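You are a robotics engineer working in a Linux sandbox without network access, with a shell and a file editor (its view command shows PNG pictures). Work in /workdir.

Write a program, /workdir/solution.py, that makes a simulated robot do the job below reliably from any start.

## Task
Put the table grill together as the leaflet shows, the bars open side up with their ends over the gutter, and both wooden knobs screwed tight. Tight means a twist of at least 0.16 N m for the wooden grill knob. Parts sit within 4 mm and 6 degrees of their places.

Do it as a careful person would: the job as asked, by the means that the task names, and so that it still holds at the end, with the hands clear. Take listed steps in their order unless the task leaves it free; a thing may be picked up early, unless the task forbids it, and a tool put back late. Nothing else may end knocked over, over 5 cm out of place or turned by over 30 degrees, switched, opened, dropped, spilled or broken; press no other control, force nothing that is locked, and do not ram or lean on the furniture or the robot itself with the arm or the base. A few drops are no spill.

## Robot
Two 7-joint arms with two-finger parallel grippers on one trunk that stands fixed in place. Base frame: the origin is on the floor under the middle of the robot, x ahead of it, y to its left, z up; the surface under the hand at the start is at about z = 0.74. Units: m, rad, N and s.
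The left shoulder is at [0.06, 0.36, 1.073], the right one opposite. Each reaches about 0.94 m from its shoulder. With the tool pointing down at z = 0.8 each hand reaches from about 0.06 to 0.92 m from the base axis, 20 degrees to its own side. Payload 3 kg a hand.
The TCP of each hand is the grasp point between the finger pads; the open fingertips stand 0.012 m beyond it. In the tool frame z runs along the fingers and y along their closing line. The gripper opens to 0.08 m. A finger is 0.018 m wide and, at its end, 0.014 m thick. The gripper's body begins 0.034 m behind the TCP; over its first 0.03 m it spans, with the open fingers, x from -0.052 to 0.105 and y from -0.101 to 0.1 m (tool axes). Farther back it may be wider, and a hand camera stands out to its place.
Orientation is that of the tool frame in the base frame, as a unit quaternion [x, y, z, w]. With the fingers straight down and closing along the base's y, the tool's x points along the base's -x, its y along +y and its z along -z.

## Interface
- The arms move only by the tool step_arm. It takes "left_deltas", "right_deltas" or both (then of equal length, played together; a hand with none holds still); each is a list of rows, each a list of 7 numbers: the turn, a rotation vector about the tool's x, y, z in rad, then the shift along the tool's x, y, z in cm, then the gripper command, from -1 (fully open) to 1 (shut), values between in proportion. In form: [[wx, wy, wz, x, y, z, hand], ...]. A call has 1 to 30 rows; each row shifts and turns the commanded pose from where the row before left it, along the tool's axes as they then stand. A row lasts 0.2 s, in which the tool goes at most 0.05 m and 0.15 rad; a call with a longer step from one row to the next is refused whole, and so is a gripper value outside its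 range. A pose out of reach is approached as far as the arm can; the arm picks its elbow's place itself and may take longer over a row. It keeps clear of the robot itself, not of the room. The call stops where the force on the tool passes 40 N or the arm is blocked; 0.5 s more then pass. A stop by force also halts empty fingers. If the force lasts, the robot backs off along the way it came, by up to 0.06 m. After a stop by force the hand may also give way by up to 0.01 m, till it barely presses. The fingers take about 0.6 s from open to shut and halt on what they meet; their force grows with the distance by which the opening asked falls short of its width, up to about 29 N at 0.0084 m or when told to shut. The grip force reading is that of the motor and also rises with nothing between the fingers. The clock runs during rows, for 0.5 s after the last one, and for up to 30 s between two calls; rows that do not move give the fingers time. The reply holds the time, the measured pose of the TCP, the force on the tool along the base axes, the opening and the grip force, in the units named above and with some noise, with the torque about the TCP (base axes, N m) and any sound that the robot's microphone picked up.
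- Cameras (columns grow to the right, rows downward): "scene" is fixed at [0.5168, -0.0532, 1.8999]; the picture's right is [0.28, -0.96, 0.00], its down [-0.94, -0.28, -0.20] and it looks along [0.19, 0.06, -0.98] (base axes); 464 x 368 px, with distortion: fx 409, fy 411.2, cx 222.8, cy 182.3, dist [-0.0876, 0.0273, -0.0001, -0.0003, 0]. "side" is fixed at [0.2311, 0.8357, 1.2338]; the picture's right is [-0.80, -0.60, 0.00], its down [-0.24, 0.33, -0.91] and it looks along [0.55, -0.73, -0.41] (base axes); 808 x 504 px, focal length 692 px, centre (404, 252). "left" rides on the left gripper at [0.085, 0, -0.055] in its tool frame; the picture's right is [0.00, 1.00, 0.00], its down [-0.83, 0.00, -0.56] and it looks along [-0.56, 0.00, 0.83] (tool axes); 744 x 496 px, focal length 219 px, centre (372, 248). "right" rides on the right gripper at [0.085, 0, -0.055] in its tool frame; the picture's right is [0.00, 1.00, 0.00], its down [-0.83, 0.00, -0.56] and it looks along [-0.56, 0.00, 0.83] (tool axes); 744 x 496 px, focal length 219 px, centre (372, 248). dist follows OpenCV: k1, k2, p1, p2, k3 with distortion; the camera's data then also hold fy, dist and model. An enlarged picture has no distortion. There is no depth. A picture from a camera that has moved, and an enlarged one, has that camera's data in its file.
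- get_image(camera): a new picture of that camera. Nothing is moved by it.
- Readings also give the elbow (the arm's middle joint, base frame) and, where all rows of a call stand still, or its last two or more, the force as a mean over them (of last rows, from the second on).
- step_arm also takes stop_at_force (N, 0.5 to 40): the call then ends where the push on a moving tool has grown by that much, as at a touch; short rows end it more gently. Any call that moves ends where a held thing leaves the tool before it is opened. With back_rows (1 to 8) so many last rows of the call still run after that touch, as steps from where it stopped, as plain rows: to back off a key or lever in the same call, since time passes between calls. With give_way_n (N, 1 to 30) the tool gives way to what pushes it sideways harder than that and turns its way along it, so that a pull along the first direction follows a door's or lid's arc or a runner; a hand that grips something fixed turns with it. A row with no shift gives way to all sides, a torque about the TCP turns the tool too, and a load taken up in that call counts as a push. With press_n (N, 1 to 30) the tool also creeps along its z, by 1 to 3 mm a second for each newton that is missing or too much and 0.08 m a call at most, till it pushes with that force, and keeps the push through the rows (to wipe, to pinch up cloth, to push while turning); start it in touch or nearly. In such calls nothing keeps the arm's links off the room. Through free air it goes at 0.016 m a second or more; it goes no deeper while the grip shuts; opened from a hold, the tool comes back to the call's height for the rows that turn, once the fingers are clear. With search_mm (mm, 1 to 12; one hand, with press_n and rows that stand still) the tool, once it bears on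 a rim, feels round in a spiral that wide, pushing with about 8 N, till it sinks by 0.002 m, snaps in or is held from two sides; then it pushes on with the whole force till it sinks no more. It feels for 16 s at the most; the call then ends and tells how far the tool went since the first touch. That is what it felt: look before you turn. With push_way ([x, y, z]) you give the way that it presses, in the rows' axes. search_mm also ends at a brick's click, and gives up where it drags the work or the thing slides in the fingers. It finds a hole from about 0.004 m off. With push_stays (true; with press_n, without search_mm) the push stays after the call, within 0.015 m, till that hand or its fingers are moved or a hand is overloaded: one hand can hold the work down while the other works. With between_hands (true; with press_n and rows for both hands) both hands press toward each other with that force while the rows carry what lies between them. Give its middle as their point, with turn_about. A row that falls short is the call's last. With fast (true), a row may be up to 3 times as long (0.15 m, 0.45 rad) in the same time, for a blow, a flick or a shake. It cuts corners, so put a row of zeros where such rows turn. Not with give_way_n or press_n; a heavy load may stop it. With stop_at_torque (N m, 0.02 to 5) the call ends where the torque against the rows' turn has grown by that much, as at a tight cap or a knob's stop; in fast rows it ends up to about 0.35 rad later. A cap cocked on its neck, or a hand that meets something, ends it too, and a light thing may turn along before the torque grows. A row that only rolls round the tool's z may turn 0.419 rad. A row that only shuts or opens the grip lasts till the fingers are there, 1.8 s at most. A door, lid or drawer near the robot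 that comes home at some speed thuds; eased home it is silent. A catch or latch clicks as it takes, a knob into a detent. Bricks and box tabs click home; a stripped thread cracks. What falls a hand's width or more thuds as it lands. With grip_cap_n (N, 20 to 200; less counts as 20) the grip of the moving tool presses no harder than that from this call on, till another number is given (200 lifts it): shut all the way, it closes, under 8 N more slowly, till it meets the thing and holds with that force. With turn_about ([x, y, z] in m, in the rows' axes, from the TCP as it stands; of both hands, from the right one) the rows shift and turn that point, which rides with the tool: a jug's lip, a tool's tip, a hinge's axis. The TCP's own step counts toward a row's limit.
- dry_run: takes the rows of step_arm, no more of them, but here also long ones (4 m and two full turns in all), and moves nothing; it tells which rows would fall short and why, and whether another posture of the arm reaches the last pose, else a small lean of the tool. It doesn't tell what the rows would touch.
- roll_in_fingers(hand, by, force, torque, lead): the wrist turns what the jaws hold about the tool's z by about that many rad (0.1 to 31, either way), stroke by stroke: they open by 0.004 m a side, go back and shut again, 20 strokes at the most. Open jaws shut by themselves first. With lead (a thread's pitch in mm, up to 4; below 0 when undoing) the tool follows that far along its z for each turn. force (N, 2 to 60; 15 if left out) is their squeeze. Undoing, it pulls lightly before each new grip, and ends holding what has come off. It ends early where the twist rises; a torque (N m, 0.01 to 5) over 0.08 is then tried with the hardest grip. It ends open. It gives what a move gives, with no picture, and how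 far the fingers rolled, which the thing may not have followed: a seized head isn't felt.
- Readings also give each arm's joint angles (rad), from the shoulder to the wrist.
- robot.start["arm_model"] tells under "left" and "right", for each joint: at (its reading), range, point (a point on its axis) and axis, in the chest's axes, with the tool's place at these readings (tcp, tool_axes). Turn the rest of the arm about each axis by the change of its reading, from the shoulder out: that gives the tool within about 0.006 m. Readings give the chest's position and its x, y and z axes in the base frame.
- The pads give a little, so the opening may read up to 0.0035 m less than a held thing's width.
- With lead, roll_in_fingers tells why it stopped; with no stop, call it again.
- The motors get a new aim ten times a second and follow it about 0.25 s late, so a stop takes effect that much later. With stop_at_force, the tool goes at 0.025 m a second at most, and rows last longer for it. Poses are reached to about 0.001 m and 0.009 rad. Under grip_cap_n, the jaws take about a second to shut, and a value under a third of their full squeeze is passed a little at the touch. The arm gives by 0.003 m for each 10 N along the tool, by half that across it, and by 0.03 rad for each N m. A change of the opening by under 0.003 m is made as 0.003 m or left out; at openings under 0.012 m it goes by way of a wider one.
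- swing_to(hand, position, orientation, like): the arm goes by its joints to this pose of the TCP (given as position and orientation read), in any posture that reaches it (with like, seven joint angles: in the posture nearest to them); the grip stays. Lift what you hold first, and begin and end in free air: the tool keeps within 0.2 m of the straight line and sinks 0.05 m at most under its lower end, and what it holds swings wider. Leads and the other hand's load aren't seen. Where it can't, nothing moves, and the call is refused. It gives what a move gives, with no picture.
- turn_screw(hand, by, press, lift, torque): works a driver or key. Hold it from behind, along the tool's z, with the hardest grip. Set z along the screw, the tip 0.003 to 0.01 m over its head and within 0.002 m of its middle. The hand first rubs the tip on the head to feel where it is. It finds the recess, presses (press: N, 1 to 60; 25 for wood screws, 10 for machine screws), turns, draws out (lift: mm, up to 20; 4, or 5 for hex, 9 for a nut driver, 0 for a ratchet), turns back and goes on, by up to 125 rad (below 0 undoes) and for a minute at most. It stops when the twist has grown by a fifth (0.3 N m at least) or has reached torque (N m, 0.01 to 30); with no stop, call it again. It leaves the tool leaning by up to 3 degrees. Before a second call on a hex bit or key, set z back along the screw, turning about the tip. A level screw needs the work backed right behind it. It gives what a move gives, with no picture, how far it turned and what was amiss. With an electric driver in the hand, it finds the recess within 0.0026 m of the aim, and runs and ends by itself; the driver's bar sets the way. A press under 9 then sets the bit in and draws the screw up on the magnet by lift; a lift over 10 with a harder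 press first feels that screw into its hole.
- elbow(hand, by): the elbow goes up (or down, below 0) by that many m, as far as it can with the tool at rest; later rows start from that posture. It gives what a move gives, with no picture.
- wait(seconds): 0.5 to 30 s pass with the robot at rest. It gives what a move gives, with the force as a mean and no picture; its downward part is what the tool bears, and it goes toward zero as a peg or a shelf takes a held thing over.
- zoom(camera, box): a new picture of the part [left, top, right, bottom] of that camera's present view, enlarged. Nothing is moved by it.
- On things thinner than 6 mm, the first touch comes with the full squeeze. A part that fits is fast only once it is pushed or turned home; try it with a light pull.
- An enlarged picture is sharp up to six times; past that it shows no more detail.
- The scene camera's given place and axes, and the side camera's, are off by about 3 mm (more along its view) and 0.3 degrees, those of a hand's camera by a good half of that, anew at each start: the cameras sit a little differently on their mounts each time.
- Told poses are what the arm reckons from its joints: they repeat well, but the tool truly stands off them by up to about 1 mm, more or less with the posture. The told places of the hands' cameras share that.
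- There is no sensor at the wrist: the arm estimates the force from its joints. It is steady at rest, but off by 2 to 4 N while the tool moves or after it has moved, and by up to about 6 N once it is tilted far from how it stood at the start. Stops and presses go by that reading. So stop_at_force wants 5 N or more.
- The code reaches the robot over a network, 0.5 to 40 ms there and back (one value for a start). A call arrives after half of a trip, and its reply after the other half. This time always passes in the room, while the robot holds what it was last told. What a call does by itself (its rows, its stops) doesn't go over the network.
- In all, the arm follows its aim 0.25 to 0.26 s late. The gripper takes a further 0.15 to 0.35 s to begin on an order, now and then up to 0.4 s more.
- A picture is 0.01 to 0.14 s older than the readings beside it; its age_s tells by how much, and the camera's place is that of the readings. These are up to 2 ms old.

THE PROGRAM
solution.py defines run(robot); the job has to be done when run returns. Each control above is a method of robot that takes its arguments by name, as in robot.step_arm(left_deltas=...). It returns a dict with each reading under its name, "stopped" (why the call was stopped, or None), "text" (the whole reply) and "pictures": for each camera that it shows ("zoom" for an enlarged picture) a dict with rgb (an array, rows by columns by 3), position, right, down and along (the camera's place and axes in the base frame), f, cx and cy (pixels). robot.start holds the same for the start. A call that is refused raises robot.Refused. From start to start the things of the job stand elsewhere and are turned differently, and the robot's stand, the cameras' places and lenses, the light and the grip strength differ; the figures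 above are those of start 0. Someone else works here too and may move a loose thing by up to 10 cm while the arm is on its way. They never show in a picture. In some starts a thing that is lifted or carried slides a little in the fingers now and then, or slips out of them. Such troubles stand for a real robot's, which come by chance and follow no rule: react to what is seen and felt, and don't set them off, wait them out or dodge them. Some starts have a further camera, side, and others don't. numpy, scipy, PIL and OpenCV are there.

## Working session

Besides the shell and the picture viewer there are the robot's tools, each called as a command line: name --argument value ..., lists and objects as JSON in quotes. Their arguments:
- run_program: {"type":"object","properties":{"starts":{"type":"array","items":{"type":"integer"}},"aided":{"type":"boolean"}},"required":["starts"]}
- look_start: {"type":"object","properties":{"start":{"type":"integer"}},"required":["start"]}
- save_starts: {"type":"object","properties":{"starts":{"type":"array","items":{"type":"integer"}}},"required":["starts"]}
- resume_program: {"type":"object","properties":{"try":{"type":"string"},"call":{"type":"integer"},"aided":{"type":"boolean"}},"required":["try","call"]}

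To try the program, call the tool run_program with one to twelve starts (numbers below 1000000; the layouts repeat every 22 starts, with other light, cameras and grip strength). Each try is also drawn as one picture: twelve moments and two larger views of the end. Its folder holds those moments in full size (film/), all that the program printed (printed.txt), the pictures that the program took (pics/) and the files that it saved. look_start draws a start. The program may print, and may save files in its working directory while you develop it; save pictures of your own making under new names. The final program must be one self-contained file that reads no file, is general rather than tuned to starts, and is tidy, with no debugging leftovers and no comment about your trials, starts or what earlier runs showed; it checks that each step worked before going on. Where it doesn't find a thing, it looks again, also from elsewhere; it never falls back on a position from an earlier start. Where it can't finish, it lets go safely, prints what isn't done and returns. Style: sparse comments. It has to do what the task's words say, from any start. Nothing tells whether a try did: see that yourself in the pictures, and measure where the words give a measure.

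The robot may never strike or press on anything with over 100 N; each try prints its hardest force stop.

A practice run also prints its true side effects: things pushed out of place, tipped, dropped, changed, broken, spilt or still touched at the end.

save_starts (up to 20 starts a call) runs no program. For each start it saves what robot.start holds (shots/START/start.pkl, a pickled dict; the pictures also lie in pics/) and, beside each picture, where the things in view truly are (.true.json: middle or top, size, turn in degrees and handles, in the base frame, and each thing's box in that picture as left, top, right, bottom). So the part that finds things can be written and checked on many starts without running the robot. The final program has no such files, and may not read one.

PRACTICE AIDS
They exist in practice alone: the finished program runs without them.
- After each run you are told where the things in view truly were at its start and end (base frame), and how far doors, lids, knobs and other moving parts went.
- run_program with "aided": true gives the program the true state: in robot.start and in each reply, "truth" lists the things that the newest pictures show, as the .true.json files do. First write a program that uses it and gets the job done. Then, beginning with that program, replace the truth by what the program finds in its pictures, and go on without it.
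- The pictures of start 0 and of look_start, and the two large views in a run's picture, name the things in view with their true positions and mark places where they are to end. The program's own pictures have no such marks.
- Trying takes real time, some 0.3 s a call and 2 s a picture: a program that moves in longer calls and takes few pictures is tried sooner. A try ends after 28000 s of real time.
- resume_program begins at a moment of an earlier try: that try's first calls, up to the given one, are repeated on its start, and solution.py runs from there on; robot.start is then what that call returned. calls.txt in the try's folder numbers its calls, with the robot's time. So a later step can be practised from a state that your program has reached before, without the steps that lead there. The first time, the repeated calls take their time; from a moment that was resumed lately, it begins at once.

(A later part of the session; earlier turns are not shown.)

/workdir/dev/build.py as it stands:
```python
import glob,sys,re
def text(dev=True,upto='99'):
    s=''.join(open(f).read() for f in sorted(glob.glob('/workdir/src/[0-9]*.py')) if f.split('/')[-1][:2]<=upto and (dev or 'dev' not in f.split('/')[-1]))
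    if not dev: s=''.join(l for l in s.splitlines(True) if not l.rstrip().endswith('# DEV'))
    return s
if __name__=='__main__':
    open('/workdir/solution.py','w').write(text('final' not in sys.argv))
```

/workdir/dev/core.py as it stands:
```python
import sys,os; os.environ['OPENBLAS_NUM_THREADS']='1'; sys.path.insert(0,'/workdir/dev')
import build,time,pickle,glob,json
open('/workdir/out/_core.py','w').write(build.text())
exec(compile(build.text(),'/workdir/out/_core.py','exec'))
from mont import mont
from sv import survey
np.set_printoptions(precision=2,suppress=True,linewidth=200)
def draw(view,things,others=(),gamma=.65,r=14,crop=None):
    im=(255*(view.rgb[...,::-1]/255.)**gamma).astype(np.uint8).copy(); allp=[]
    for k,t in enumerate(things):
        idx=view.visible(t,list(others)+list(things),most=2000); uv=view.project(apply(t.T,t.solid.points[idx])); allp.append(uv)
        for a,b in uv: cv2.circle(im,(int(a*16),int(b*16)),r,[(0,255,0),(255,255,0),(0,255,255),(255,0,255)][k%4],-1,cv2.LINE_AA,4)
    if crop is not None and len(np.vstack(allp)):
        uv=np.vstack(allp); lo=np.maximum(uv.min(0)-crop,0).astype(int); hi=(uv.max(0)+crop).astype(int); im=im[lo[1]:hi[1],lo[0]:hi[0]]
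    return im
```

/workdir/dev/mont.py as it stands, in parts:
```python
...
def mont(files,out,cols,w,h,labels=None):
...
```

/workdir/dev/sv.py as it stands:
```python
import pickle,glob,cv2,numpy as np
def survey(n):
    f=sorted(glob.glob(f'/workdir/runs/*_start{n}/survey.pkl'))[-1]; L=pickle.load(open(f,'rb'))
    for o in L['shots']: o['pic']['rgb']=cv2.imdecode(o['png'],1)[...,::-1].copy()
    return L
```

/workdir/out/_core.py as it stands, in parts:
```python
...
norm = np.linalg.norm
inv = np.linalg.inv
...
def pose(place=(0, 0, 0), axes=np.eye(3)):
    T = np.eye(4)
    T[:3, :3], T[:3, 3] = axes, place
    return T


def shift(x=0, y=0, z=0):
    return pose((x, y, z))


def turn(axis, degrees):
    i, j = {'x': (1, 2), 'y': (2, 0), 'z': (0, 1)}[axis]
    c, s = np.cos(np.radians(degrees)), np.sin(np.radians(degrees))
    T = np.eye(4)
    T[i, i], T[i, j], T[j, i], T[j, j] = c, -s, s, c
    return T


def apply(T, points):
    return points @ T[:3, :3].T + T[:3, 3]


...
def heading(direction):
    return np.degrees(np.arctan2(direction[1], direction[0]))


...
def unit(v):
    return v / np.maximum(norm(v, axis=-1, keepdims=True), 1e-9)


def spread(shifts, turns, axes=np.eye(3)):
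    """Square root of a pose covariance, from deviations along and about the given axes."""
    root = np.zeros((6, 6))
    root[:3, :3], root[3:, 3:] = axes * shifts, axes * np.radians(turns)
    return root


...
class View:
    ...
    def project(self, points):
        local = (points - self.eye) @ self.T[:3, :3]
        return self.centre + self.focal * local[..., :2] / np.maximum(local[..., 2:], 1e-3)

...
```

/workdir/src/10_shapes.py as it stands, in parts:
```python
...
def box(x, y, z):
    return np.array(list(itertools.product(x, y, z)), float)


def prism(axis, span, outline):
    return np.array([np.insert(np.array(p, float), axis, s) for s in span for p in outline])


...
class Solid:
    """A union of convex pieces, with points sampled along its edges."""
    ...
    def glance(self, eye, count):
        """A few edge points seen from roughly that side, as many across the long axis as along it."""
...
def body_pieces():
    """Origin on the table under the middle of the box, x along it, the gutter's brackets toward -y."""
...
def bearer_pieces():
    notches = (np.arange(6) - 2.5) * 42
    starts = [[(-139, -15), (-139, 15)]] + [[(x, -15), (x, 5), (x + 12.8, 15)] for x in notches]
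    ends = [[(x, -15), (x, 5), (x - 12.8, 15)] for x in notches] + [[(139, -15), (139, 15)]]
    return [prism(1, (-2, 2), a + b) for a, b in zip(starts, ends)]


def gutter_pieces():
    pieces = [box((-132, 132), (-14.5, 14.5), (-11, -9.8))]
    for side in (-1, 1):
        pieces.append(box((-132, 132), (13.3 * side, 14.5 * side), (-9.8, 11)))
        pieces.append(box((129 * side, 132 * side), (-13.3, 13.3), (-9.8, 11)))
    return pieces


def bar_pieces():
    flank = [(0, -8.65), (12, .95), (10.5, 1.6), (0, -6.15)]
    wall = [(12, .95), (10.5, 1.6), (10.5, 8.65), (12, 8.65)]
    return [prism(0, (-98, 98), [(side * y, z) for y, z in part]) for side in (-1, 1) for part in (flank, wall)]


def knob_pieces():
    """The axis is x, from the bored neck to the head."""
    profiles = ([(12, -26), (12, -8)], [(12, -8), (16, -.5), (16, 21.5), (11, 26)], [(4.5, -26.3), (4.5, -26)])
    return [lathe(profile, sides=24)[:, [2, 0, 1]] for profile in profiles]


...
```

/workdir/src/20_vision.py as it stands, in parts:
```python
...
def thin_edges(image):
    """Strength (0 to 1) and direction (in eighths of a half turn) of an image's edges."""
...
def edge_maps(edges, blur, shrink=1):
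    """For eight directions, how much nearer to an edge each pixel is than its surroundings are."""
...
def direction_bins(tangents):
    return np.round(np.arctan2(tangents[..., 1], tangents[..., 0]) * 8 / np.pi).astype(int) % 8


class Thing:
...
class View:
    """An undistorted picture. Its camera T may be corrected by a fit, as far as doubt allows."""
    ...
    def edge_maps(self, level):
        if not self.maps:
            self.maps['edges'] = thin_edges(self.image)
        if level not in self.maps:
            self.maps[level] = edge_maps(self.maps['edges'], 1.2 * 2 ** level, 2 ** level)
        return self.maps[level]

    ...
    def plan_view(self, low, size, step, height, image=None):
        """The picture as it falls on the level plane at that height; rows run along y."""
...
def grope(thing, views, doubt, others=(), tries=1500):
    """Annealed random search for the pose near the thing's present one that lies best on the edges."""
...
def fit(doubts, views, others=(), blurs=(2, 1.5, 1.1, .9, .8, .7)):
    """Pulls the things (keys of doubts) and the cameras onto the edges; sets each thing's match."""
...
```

View /workdir/out/m1.png

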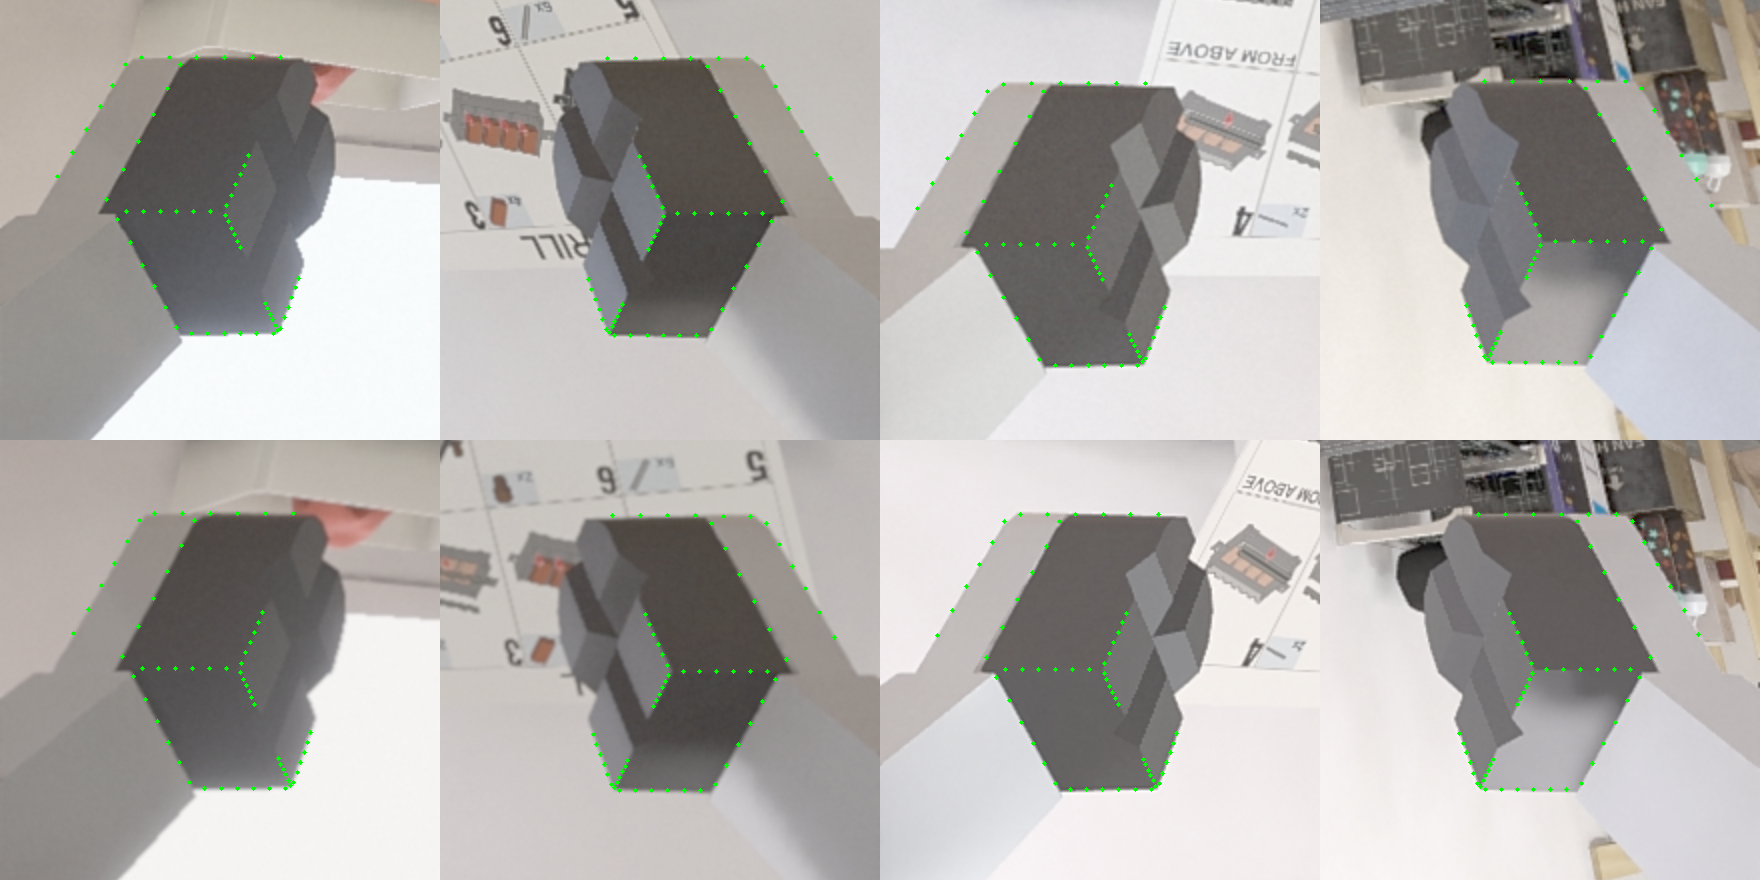

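```bash
cd /workdir
cat >> src/10_shapes.py <<'E'


class FingerPads:
    """The edges of the open finger pads that the hand's own camera sees."""
    radius = 55

    def __init__(self):
        x, root, tip = 8.74, -6.23, 8.82
        lines = [((x, 41, tip), (x, 53, tip)), ((x, 49.43, -5), (x, 49.43, 8)), ((x, 54.24, -3), (x, 54.24, 8)),
                 ((x, 41, root), (x, 48, root)), ((-x, 41, root), (-x, 48, root)), ((8, 48.47, root), (-8, 48.47, root))]
        lines += [((s * 8, 40, root), (s * 4, 40, root)) for s in (-1, 1)]
        lines += [((s * x, 40, -6), (s * x, 40, -1)) for s in (-1, 1)]
        lines = np.array(lines)
        lines = np.r_[lines, lines * (1, -1, 1)]
        self.points = np.vstack([np.linspace(a, b, 8) for a, b in lines])
        self.tangents = np.repeat(unit(lines[:, 1] - lines[:, 0]), 8, axis=0)
        self.solid = self

    def outline(self, eye, stride=1):
        return np.arange(len(self.points))


class Kind:
    def __init__(self, name, solid, count, twins, rests):
        self.name, self.solid, self.count, self.twins = name, solid, count, twins
        self.rests = [shift(z=-apply(R, solid.corners)[:, 2].min()) @ R for R in rests]


LEVEL = np.eye(4)
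END_FOR_END = [LEVEL, turn('z', 180)]
BODY = Kind('body', Solid(body_pieces(), 6), 1, [LEVEL], [LEVEL])
BRICK = Kind('brick', Solid([box((-55, 55), (-22.5, 22.5), (-12.5, 12.5))], 3), 4,
             END_FOR_END + [turn('x', 180), turn('y', 180)], [LEVEL, turn('x', 90)])
BEARER = Kind('bearer', Solid(bearer_pieces(), 3), 2, END_FOR_END, [LEVEL, turn('x', 90)])
GUTTER = Kind('gutter', Solid(gutter_pieces(), 3), 1, END_FOR_END, [LEVEL, turn('x', 90), turn('x', 180)])
BAR = Kind('bar', Solid(bar_pieces(), 3), 6, END_FOR_END, [LEVEL, turn('x', 38.7), turn('x', 180)])
KNOB = Kind('knob', Solid(knob_pieces(), 2.5, crease=.6), 2, [LEVEL], [LEVEL, turn('y', -90), turn('y', 90)])
PARTS = [BRICK, BEARER, GUTTER, BAR, KNOB]
E
cat >> src/20_vision.py <<'E'


class Plan:
    """A view laid out on a level plane, in which resting things are sought at every place and heading."""

    def __init__(self, view, low, high, height, step, rim=160):
        self.view, self.low, self.high, self.height, self.step = view, np.array(low), np.array(high), height, step
        self.origin = self.low - rim
        size = 2 * np.ceil((self.high + rim - self.origin) / step)
        image = view.plan_view(self.origin - step / 4, size, step / 2, height)
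        self.maps = edge_maps(thin_edges(image), 1.8, 2)

    def flatten(self, points):
        eye = self.view.eye
        return (eye + (points - eye) * (self.height - eye[2]) / (points[:, 2:] - eye[2]))[:, :2]

    def scan(self, kind, rest, floor, most, cell=260):
        """The best (score, pose) pairs of that kind lying in that way on a floor of that height."""
        solid, found = kind.solid, []
        counts = np.ceil((self.high - self.low) / cell).astype(int)
        size = np.ceil((self.high - self.low) / counts / self.step).astype(int)
        windows = sliding_window_view(self.maps, size[::-1], (1, 2))
        upright = abs(rest[2, 0]) > .9
        mirrored = len(kind.twins) > 1 and abs(rest[2, 1]) < .01 or kind is BRICK
        yaws = [0] if upright else np.arange(0, 180 if mirrored else 360, min(12, 90 * self.step / solid.radius))
        for corner in self.low + np.array(list(np.ndindex(*counts))) * size * self.step:
            middle = corner + size * self.step / 2
            best, best_yaw = np.zeros(size[::-1], np.int16), np.zeros(size[::-1], np.float32)
            for yaw in yaws:
                T = shift(*middle, floor) @ turn('z', yaw) @ rest
                index = solid.glance(apply(inv(T), self.view.eye), 64)
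                points = apply(T, solid.points[index])
                flat = self.flatten(points)
                bins = direction_bins(self.flatten(points + solid.tangents[index] @ T[:3, :3].T) - flat)
                cells = np.round((flat - middle + corner - self.origin) / self.step).astype(int)
                cells = np.clip(cells, 0, np.array(windows.shape[2:0:-1]) - 1)
                score = windows[bins, cells[:, 1], cells[:, 0]].sum(0, dtype=np.int16)
                best_yaw[score > best] = yaw
                np.maximum(best, score, out=best)
            rows, columns = np.nonzero((best == cv2.dilate(best, np.ones((5, 5)))) & (best > 0))
            for k in np.argsort(-best[rows, columns])[:most]:
                row, column = rows[k], columns[k]
                place = corner + np.array([column, row]) * self.step
                # The template was made for the cell's middle; undo the parallax of being off it.
                rise = (floor + 1.5 * rest[2, 3] - self.height) * (kind is not BODY)
                place = place - (place - middle) * rise / (self.view.eye[2] - self.height)
                found.append((best[row, column] / 64 / 120, shift(*place, floor) @ turn('z', best_yaw[row, column]) @ rest))
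        return sorted(found, key=lambda pair: -pair[0])[:most]


def stitch(views):
    """One view from enlargements that were taken from the same place."""
    focal = min(view.focal for view in views)
    low = np.min([-v.centre * focal / v.focal for v in views], axis=0)
    high = np.max([(v.size - v.centre) * focal / v.focal for v in views], axis=0)
    size = tuple(map(int, high - low))
    total, weight = np.zeros(size[::-1] + (3,), np.float32), np.zeros(size[::-1], np.float32)
    for view in views:
        scale = focal / view.focal
        warp = np.c_[np.eye(2) * scale, -low - view.centre * scale]
        rows, columns = (np.minimum(np.arange(n), np.arange(n)[::-1]).astype(np.float32) for n in view.size[::-1])
        share = cv2.warpAffine(np.minimum.outer(rows, columns), warp, size)
        total += cv2.warpAffine(view.rgb, warp, size, flags=cv2.INTER_CUBIC) * share[..., None]
        weight += share
    rgb = (total / np.maximum(weight, 1e-3)[..., None] + .5).astype(np.uint8)
    return View(rgb, views[0].T, focal, -low, views[0].doubt, views[0].hands)
E
cd dev; cat > off.py <<'E'
from core import *
MOUNT=shift(85,0,-55.7)@turn('y',-34.23)@turn('z',90)
def mk(o,fix,doubt):
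    p=o['pic']; C=pose(p['position']*1000,Rotation.from_matrix(np.c_[p['right'],p['down'],p['along']]).as_matrix())
    hands=[] if o['cam']=='scene' else [(hand_solid_nocam,C@inv(MOUNT))]
    return View(p['rgb'],C@fix,p['f'],np.array([p['cx']-.5,p['cy']-.5]),doubt,hands)
hand_solid_nocam=Solid([prism(1, (-101, 101), [(-20, -34), (20, -34), (31, -55), (31, -105), (-31, -105), (-31, -55)])]+[q for side in (-1,1) for q in (box((-9, 9), (40 * side, 54 * side), (-7, 12)),prism(0, (-10, 10), [((40 + y) * side, z) for y, z in [(3, -7), (15, -7), (27, -25), (27, -34), (10, -34)]]))],14)
KN={'body':BODY,'brick':BRICK,'bearer':BEARER,'gutter':GUTTER,'bar':BAR,'knob':KNOB}
def truth_thing(t):
    k=KN[t['name'].split()[-1]]; c=np.array(t['centre'])*1000; y=t['yaw']
    if k is BODY: T=shift(c[0],c[1],740)@turn('z',y)@shift(y=17.5)
    elif k is KNOB: T=shift(*c)@(turn('z',y+180)@turn('y',90-t['tilt']) if t['tilt']>45 else turn('y',-90))
    else: T=shift(*c)@turn('z',y+(90 if k in (BAR,BRICK) else 0))
    return Thing(k,T)
def load(n):
    L=survey(n); sh=L['shots']; fix={}
    for o in sh:
        if o['tag']=='fingers':
            p=o['pic']; v=View(p['rgb'],MOUNT.copy(),p['f'],np.array([p['cx']-.5,p['cy']-.5]),spread(0,0))
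            pads=Thing(FingerPads(),np.eye(4)); grope(pads,[v],spread(2,0)); v.T=inv(pads.T)@v.T; pads.T=np.eye(4); v.doubt=spread(2,.17)
            fit({pads:spread(0,0)},[v]); fix[o['cam']]=inv(MOUNT)@v.T; fix[o['cam']+'q']=pads.match
    V={'scene':stitch([mk(o,np.eye(4),spread(3.5,.3)) for o in sh if o['tag']=='tile'])}
    for o in sh:
        if o['tag'] in('watch','top','mid'): V[o['tag']+o['cam'][0]]=mk(o,fix[o['cam']],spread(.7,.12))
    tr={}
    for o in sh:
        for t in o['truth']: tr[t['name'],tuple(t['centre'])]=t
    return V,[truth_thing(t) for t in tr.values()],fix
ALL=(0,1,2,3,4,7,8,9,11,12,14,16,17,20)
def err(t,tr):
    c=[u for u in tr if u.kind is t.kind]; u=min(c,key=lambda u:norm(u.place-t.place)); 
    a=np.degrees(np.arccos(np.clip(t.T[:3,0]@u.T[:3,0] if t.kind in(BODY,KNOB) else abs(t.T[:3,0]@u.T[:3,0]),-1,1)))
    return t.place-u.place,a
if __name__=='__main__':
    ims=[]
    for n in ALL:
        V,tr,fix=load(n); sc=V['scene']; t0=time.time()
        plan=Plan(sc,(500,-400),(950,400),812,4,rim=220); c=plan.scan(BODY,LEVEL,740,6); t1=time.time()
        print(n,'pads %.2f %.2f'%(fix['leftq'],fix['rightq']),sc.size,'%.1fs'%(t1-t0),[('%.2f'%s,*map(int,(norm(err(Thing(BODY,T),tr)[0]),err(Thing(BODY,T),tr)[1]))) for s,T in c])
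        ims.append(sc.rgb[...,::-1])
    mont(ims,'../out/m1.png',5,400,400,ALL)
E
python3 off.py
```

```text
0 pads 0.69 0.68 [1278  892] 0.5s [('0.42', 6, 0), ('0.29', 59, 179), ('0.26', 27, 179), ('0.25', 115, 176), ('0.25', 69, 0), ('0.23', 25, 179)]
1 pads 0.66 0.69 [1292 1224] 0.4s [('0.38', 11, 0), ('0.23', 358, 159), ('0.23', 61, 0), ('0.23', 59, 2), ('0.23', 47, 179), ('0.22', 322, 157)]
2 pads 0.65 0.68 [ 899 1274] 0.3s [('0.41', 9, 178), ('0.30', 48, 178), ('0.27', 68, 178), ('0.24', 62, 10), ('0.24', 116, 178), ('0.24', 80, 179)]
3 pads 0.67 0.68 [1315 1336] 0.3s [('0.39', 8, 0), ('0.39', 4, 0), ('0.27', 56, 0), ('0.25', 107, 3), ('0.24', 249, 3), ('0.24', 23, 11)]
4 pads 0.67 0.69 [1293  906] 0.3s [('0.39', 6, 0), ('0.36', 8, 1), ('0.30', 64, 1), ('0.25', 132, 7), ('0.24', 60, 177), ('0.23', 73, 1)]
7 pads 0.67 0.70 [1319  963] 0.3s [('0.39', 7, 0), ('0.27', 60, 0), ('0.24', 68, 2), ('0.23', 115, 6), ('0.23', 59, 0), ('0.22', 297, 9)]
8 pads 0.65 0.66 [1319 1202] 0.3s [('0.39', 5, 179), ('0.29', 60, 178), ('0.28', 21, 4), ('0.27', 75, 179), ('0.26', 108, 176), ('0.24', 55, 2)]
9 pads 0.67 0.68 [1310  711] 0.3s [('0.37', 11, 179), ('0.31', 10, 0), ('0.28', 70, 0), ('0.26', 54, 177), ('0.25', 16, 7), ('0.25', 74, 169)]
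11 pads 0.71 0.70 [1294  882] 0.4s [('0.43', 3, 0), ('0.30', 59, 177), ('0.30', 16, 0), ('0.28', 119, 2), ('0.27', 68, 2), ('0.24', 20, 8)]
12 pads 0.69 0.68 [1327  709] 0.3s [('0.39', 3, 179), ('0.37', 14, 0), ('0.29', 70, 2), ('0.25', 121, 176), ('0.25', 54, 0), ('0.25', 26, 0)]
14 pads 0.67 0.70 [1271  796] 0.3s [('0.40', 4, 179), ('0.27', 66, 174), ('0.27', 69, 1), ('0.26', 20, 3), ('0.25', 398, 91), ('0.24', 69, 5)]
16 pads 0.69 0.68 [1312 1253] 0.3s [('0.42', 5, 179), ('0.39', 6, 179), ('0.31', 33, 179), ('0.29', 50, 1), ('0.29', 54, 1), ('0.26', 61, 177)]
17 pads 0.68 0.71 [1264  711] 0.3s [('0.36', 8, 1), ('0.29', 8, 1), ('0.26', 59, 1), ('0.23', 27, 8), ('0.23', 64, 179), ('0.23', 136, 178)]
20 pads 0.69 0.68 [1064  848] 0.3s [('0.39', 3, 179), ('0.29', 60, 179), ('0.27', 67, 179), ('0.24', 122, 175), ('0.24', 197, 1), ('0.23', 47, 179)]
```

View /workdir/out/m1.png

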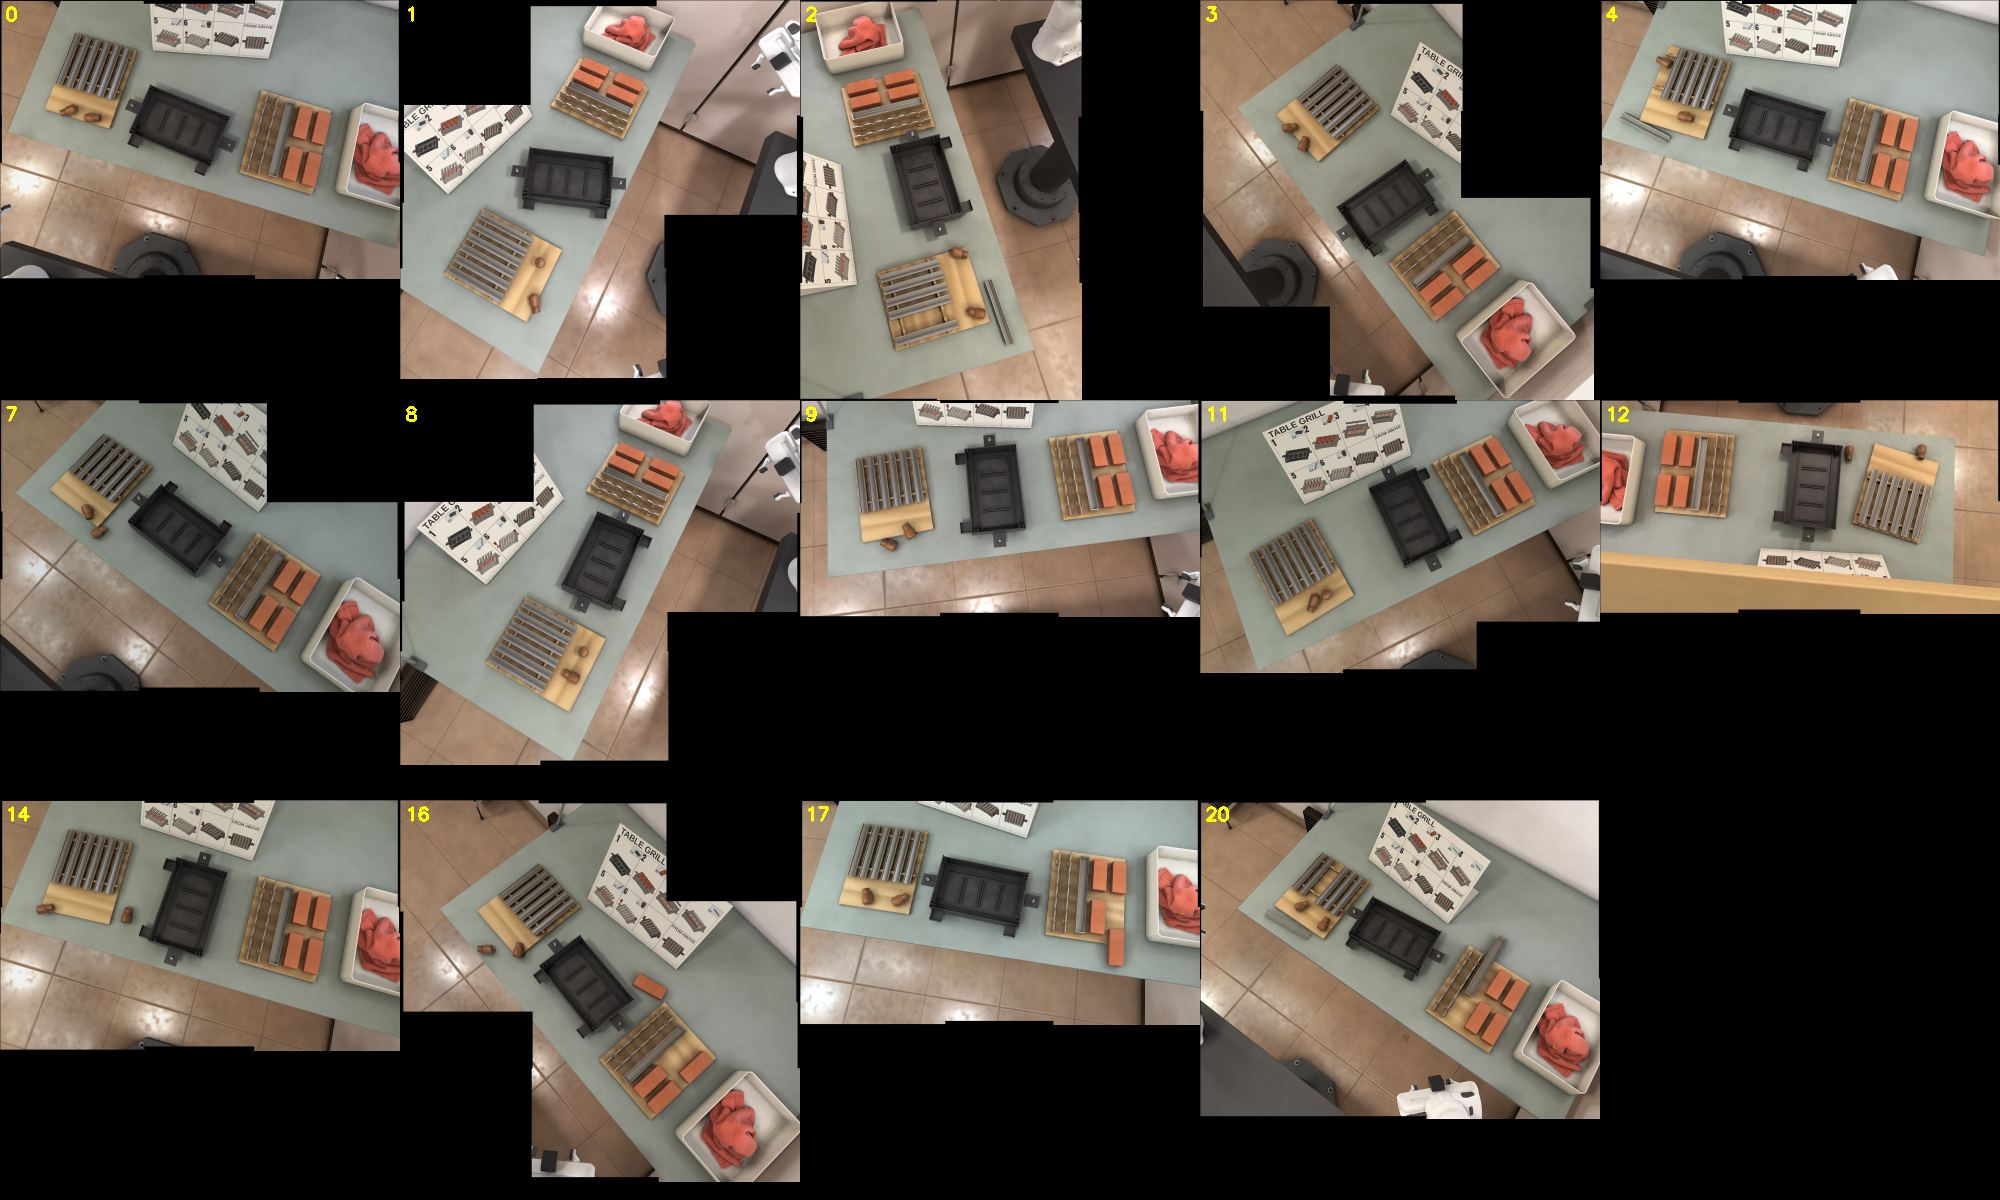

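```bash
cd /workdir/dev; cat > off2.py <<'E'
from off import *
RESTING=lambda s,t,z=0,tilt=0:spread((s,s,z),(tilt,tilt,t))
def along_sight(view,thing,s,t,z,tilt):
    root=spread((s,s,0),(tilt,tilt,t)); d=thing.place-view.eye; root[:3,2]=d/d[2]*z; return root
def body_and_cal(V):
    sc=V['scene']; plan=Plan(sc,(500,-400),(950,400),812,4,rim=220); best=[]
    for s,T in plan.scan(BODY,LEVEL,740,2):
        for tw in END_FOR_END:
            b=Thing(BODY,T@tw); sc.doubt=spread(0,0); grope(b,[sc],RESTING(4,1.2),tries=500); fit({b:RESTING(3,1,5)},[sc]); best.append(b)
    b=max(best,key=lambda b:b.match); ms=[round(x.match,2) for x in best]
    hv=[V[k] for k in ('watchl','watchr','topl','topr')]; seen=b.T
    grope(b,hv,RESTING(6,.4,4)); fit({b:RESTING(5,1,5)},hv); sc.T=b.T@inv(seen)@sc.T; sc.doubt=spread(4,.3)
    fit({b:RESTING(3,1,3)},hv+[sc]); sc.doubt=spread(.7,.08)
    return b,ms
def colour(view,t):
    uv=view.project(apply(t.T,t.solid.corners*.8)); m=np.zeros(view.rgb.shape[:2],np.uint8); cv2.fillConvexPoly(m,cv2.convexHull(uv.astype(np.int32)),1)
    return np.log(np.median(view.rgb[m>0],0)+1.) if m.any() else np.zeros(3)
if __name__=='__main__':
  out=[]
  for n in ALL:
    V,tr,fix=load(n); sc=V['scene']; t0=time.time(); b,ms=body_and_cal(V); t1=time.time()
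    print(n,ms,'%.2f'%b.match,*err(b,tr),'%.1fs'%(t1-t0))
    plan=Plan(sc,(500,-680),(960,680),772,2); hv=[V['topl'],V['topr']]
    for v in hv+[sc]: v.doubt=spread(0,0)
    tab=np.log(np.median([sc.rgb[int(v),int(u)] for u,v in sc.project(apply(b.T,np.array([[x,y,0] for x in range(-120,121,20) for y in (-150,150)],float))) if 0<=v<sc.size[1] and 0<=u<sc.size[0]],0)+1.)
    for k in PARTS:
        t0=time.time(); c=[]
        for rest in (k.rests[:2] if k is KNOB else k.rests[:1]): c+=plan.scan(k,rest,751,k.count*2+10)
        t1=time.time(); rows=[]
        for rank,(s,T) in enumerate(c):
            t=Thing(k,T); vs=[sc,hv[int(T[1,3]<b.place[1])]]
            grope(t,vs,along_sight(sc,t,2,1.5 if k is not KNOB else 8,7,1),tries=800); fit({t:spread((2,2,3),(3,3,3))},vs)
            e,a=err(t,tr); col=colour(sc,t)-tab
            rows.append((norm(e)<4 and a<(8 if k is KNOB else 3),rank,s,t.match,*t.parts,norm(e),a,col[0]-col[1],col[2]-col[1],col[1],*t.place))
        rows=np.array(rows); good=rows[rows[:,0]>0]; bad=rows[(rows[:,6]>30)]
        uniq=len({tuple(np.round(min((u for u in tr if u.kind is k),key=lambda u:norm(u.place-g[-3:])).place)) for g in good})
        print('   %-6s %d/%d'%(k.name,uniq,k.count),'scan %.2f|%.2f'%(good[:,2].min() if len(good) else 0,bad[:,2].max() if len(bad) else 0),'match %.2f|%.2f|near %.2f'%(good[:,3].min() if len(good) else 0,bad[:,3].max() if len(bad) else 0,rows[(rows[:,0]==0)&(rows[:,6]<=30),3].max(initial=0)),'err %.1f'%good[:,6].max(initial=0),'t %.1f %.1f'%(t1-t0,time.time()-t1))
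        out.append((n,k.name,rows))
  pickle.dump(out,open('../out/det.pkl','wb'))
E
sed -i 's/for n in ALL:/for n in ([int(a) for a in sys.argv[1:]] or ALL):/' off2.py; python3 off2.py 0 1 4 17 20
```

```text
0 [np.float64(0.52), np.float64(0.49), np.float64(0.27), np.float64(0.27)] 0.52 [ 1.5   0.27 -0.13] 0.02407022381780907 1.8s
   brick  2/4 scan 0.42|0.38 match 0.65|0.39|near 0.67 err 3.8 t 0.2 2.0
   bearer 1/2 scan 0.37|0.41 match 0.53|0.39|near 0.00 err 2.1 t 0.4 1.4
   gutter 0/1 scan 0.00|0.33 match 0.00|0.29|near 0.37 err 0.0 t 0.4 1.6
   bar    3/6 scan 0.33|0.37 match 0.46|0.31|near 0.00 err 2.2 t 0.3 3.0
   knob   2/2 scan 0.38|0.36 match 0.55|0.42|near 0.32 err 1.1 t 0.2 3.0
1 [np.float64(0.48), np.float64(0.46), np.float64(0.15), np.float64(0.15)] 0.47 [ 1.38 -0.81  0.46] 0.046103609370574575 1.8s
   brick  4/4 scan 0.39|0.35 match 0.60|0.49|near 0.38 err 2.9 t 0.2 2.2
   bearer 2/2 scan 0.35|0.37 match 0.59|0.44|near 0.00 err 1.2 t 0.4 1.7
   gutter 1/1 scan 0.46|0.32 match 0.47|0.31|near 0.37 err 1.0 t 0.4 1.5
   bar    6/6 scan 0.31|0.33 match 0.35|0.39|near 0.35 err 3.6 t 0.3 2.9
   knob   2/2 scan 0.38|0.37 match 0.55|0.36|near 0.00 err 3.2 t 0.2 2.8
4 [np.float64(0.53), np.float64(0.5), np.float64(0.53), np.float64(0.5)] 0.49 [ 0.11 -1.08 -0.15] 0.0 1.5s
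   brick  4/4 scan 0.40|0.39 match 0.57|0.45|near 0.38 err 2.6 t 0.2 1.9
   bearer 1/2 scan 0.34|0.36 match 0.53|0.48|near 0.36 err 1.4 t 0.4 1.6
   gutter 1/1 scan 0.38|0.37 match 0.36|0.26|near 0.32 err 1.1 t 0.4 1.5
   bar    2/6 scan 0.37|0.42 match 0.42|0.35|near 0.00 err 1.0 t 0.3 2.9
   knob   2/2 scan 0.33|0.40 match 0.50|0.34|near 0.36 err 3.0 t 0.2 3.0
17 [np.float64(0.55), np.float64(0.52), np.float64(0.55), np.float64(0.52)] 0.53 [ 0.6  -0.94  0.28] 0.5097111406104194 1.6s
   brick  2/4 scan 0.32|0.34 match 0.54|0.44|near 0.68 err 3.5 t 0.2 2.2
   bearer 1/2 scan 0.31|0.32 match 0.49|0.38|near 0.00 err 2.2 t 0.4 1.7
   gutter 1/1 scan 0.36|0.32 match 0.43|0.28|near 0.31 err 2.8 t 0.4 1.6
   bar    3/6 scan 0.31|0.34 match 0.45|0.31|near 0.48 err 1.9 t 0.3 2.9
   knob   2/2 scan 0.40|0.43 match 0.58|0.31|near 0.00 err 1.4 t 0.2 2.9
20 [np.float64(0.44), np.float64(0.46), np.float64(0.24), np.float64(0.24)] 0.47 [ 0.38 -0.4  -0.04] 0.1744693491298856 1.5s
   brick  4/4 scan 0.37|0.40 match 0.53|0.48|near 0.38 err 4.0 t 0.2 2.0
   bearer 1/2 scan 0.43|0.40 match 0.62|0.55|near 0.61 err 1.6 t 0.4 1.7
   gutter 1/1 scan 0.45|0.30 match 0.47|0.28|near 0.32 err 1.4 t 0.4 1.5
   bar    4/6 scan 0.32|0.37 match 0.45|0.35|near 0.00 err 2.9 t 0.3 2.9
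   knob   2/2 scan 0.33|0.42 match 0.49|0.41|near 0.00 err 0.9 t 0.2 3.1
```

```bash
cd /workdir/dev; cat > t.py <<'E'
from off2 import *
ims=[]
for n in (0,4,20):
    V,tr,fix=load(n); sc=V['scene']; b,ms=body_and_cal(V)
    for k in (BAR,GUTTER):
        c=np.mean([u.place for u in tr if u.kind is k],0)
        lo=np.array([540,c[1]-150]); im=sc.plan_view(lo,(420,300),1,772); rgb=sc.plan_view(lo,(420,300),1,772,sc.rgb)
        s,d=thin_edges(im); ims+=[rgb[...,::-1],np.dstack([s*255]*3).astype(np.uint8)]
    print(sc.noise)
mont(ims,'../out/m1.png',4,504,360)
E
python3 t.py
```

```text
0.7156233787536621
0.3669953942298889
0.5729330778121948
```

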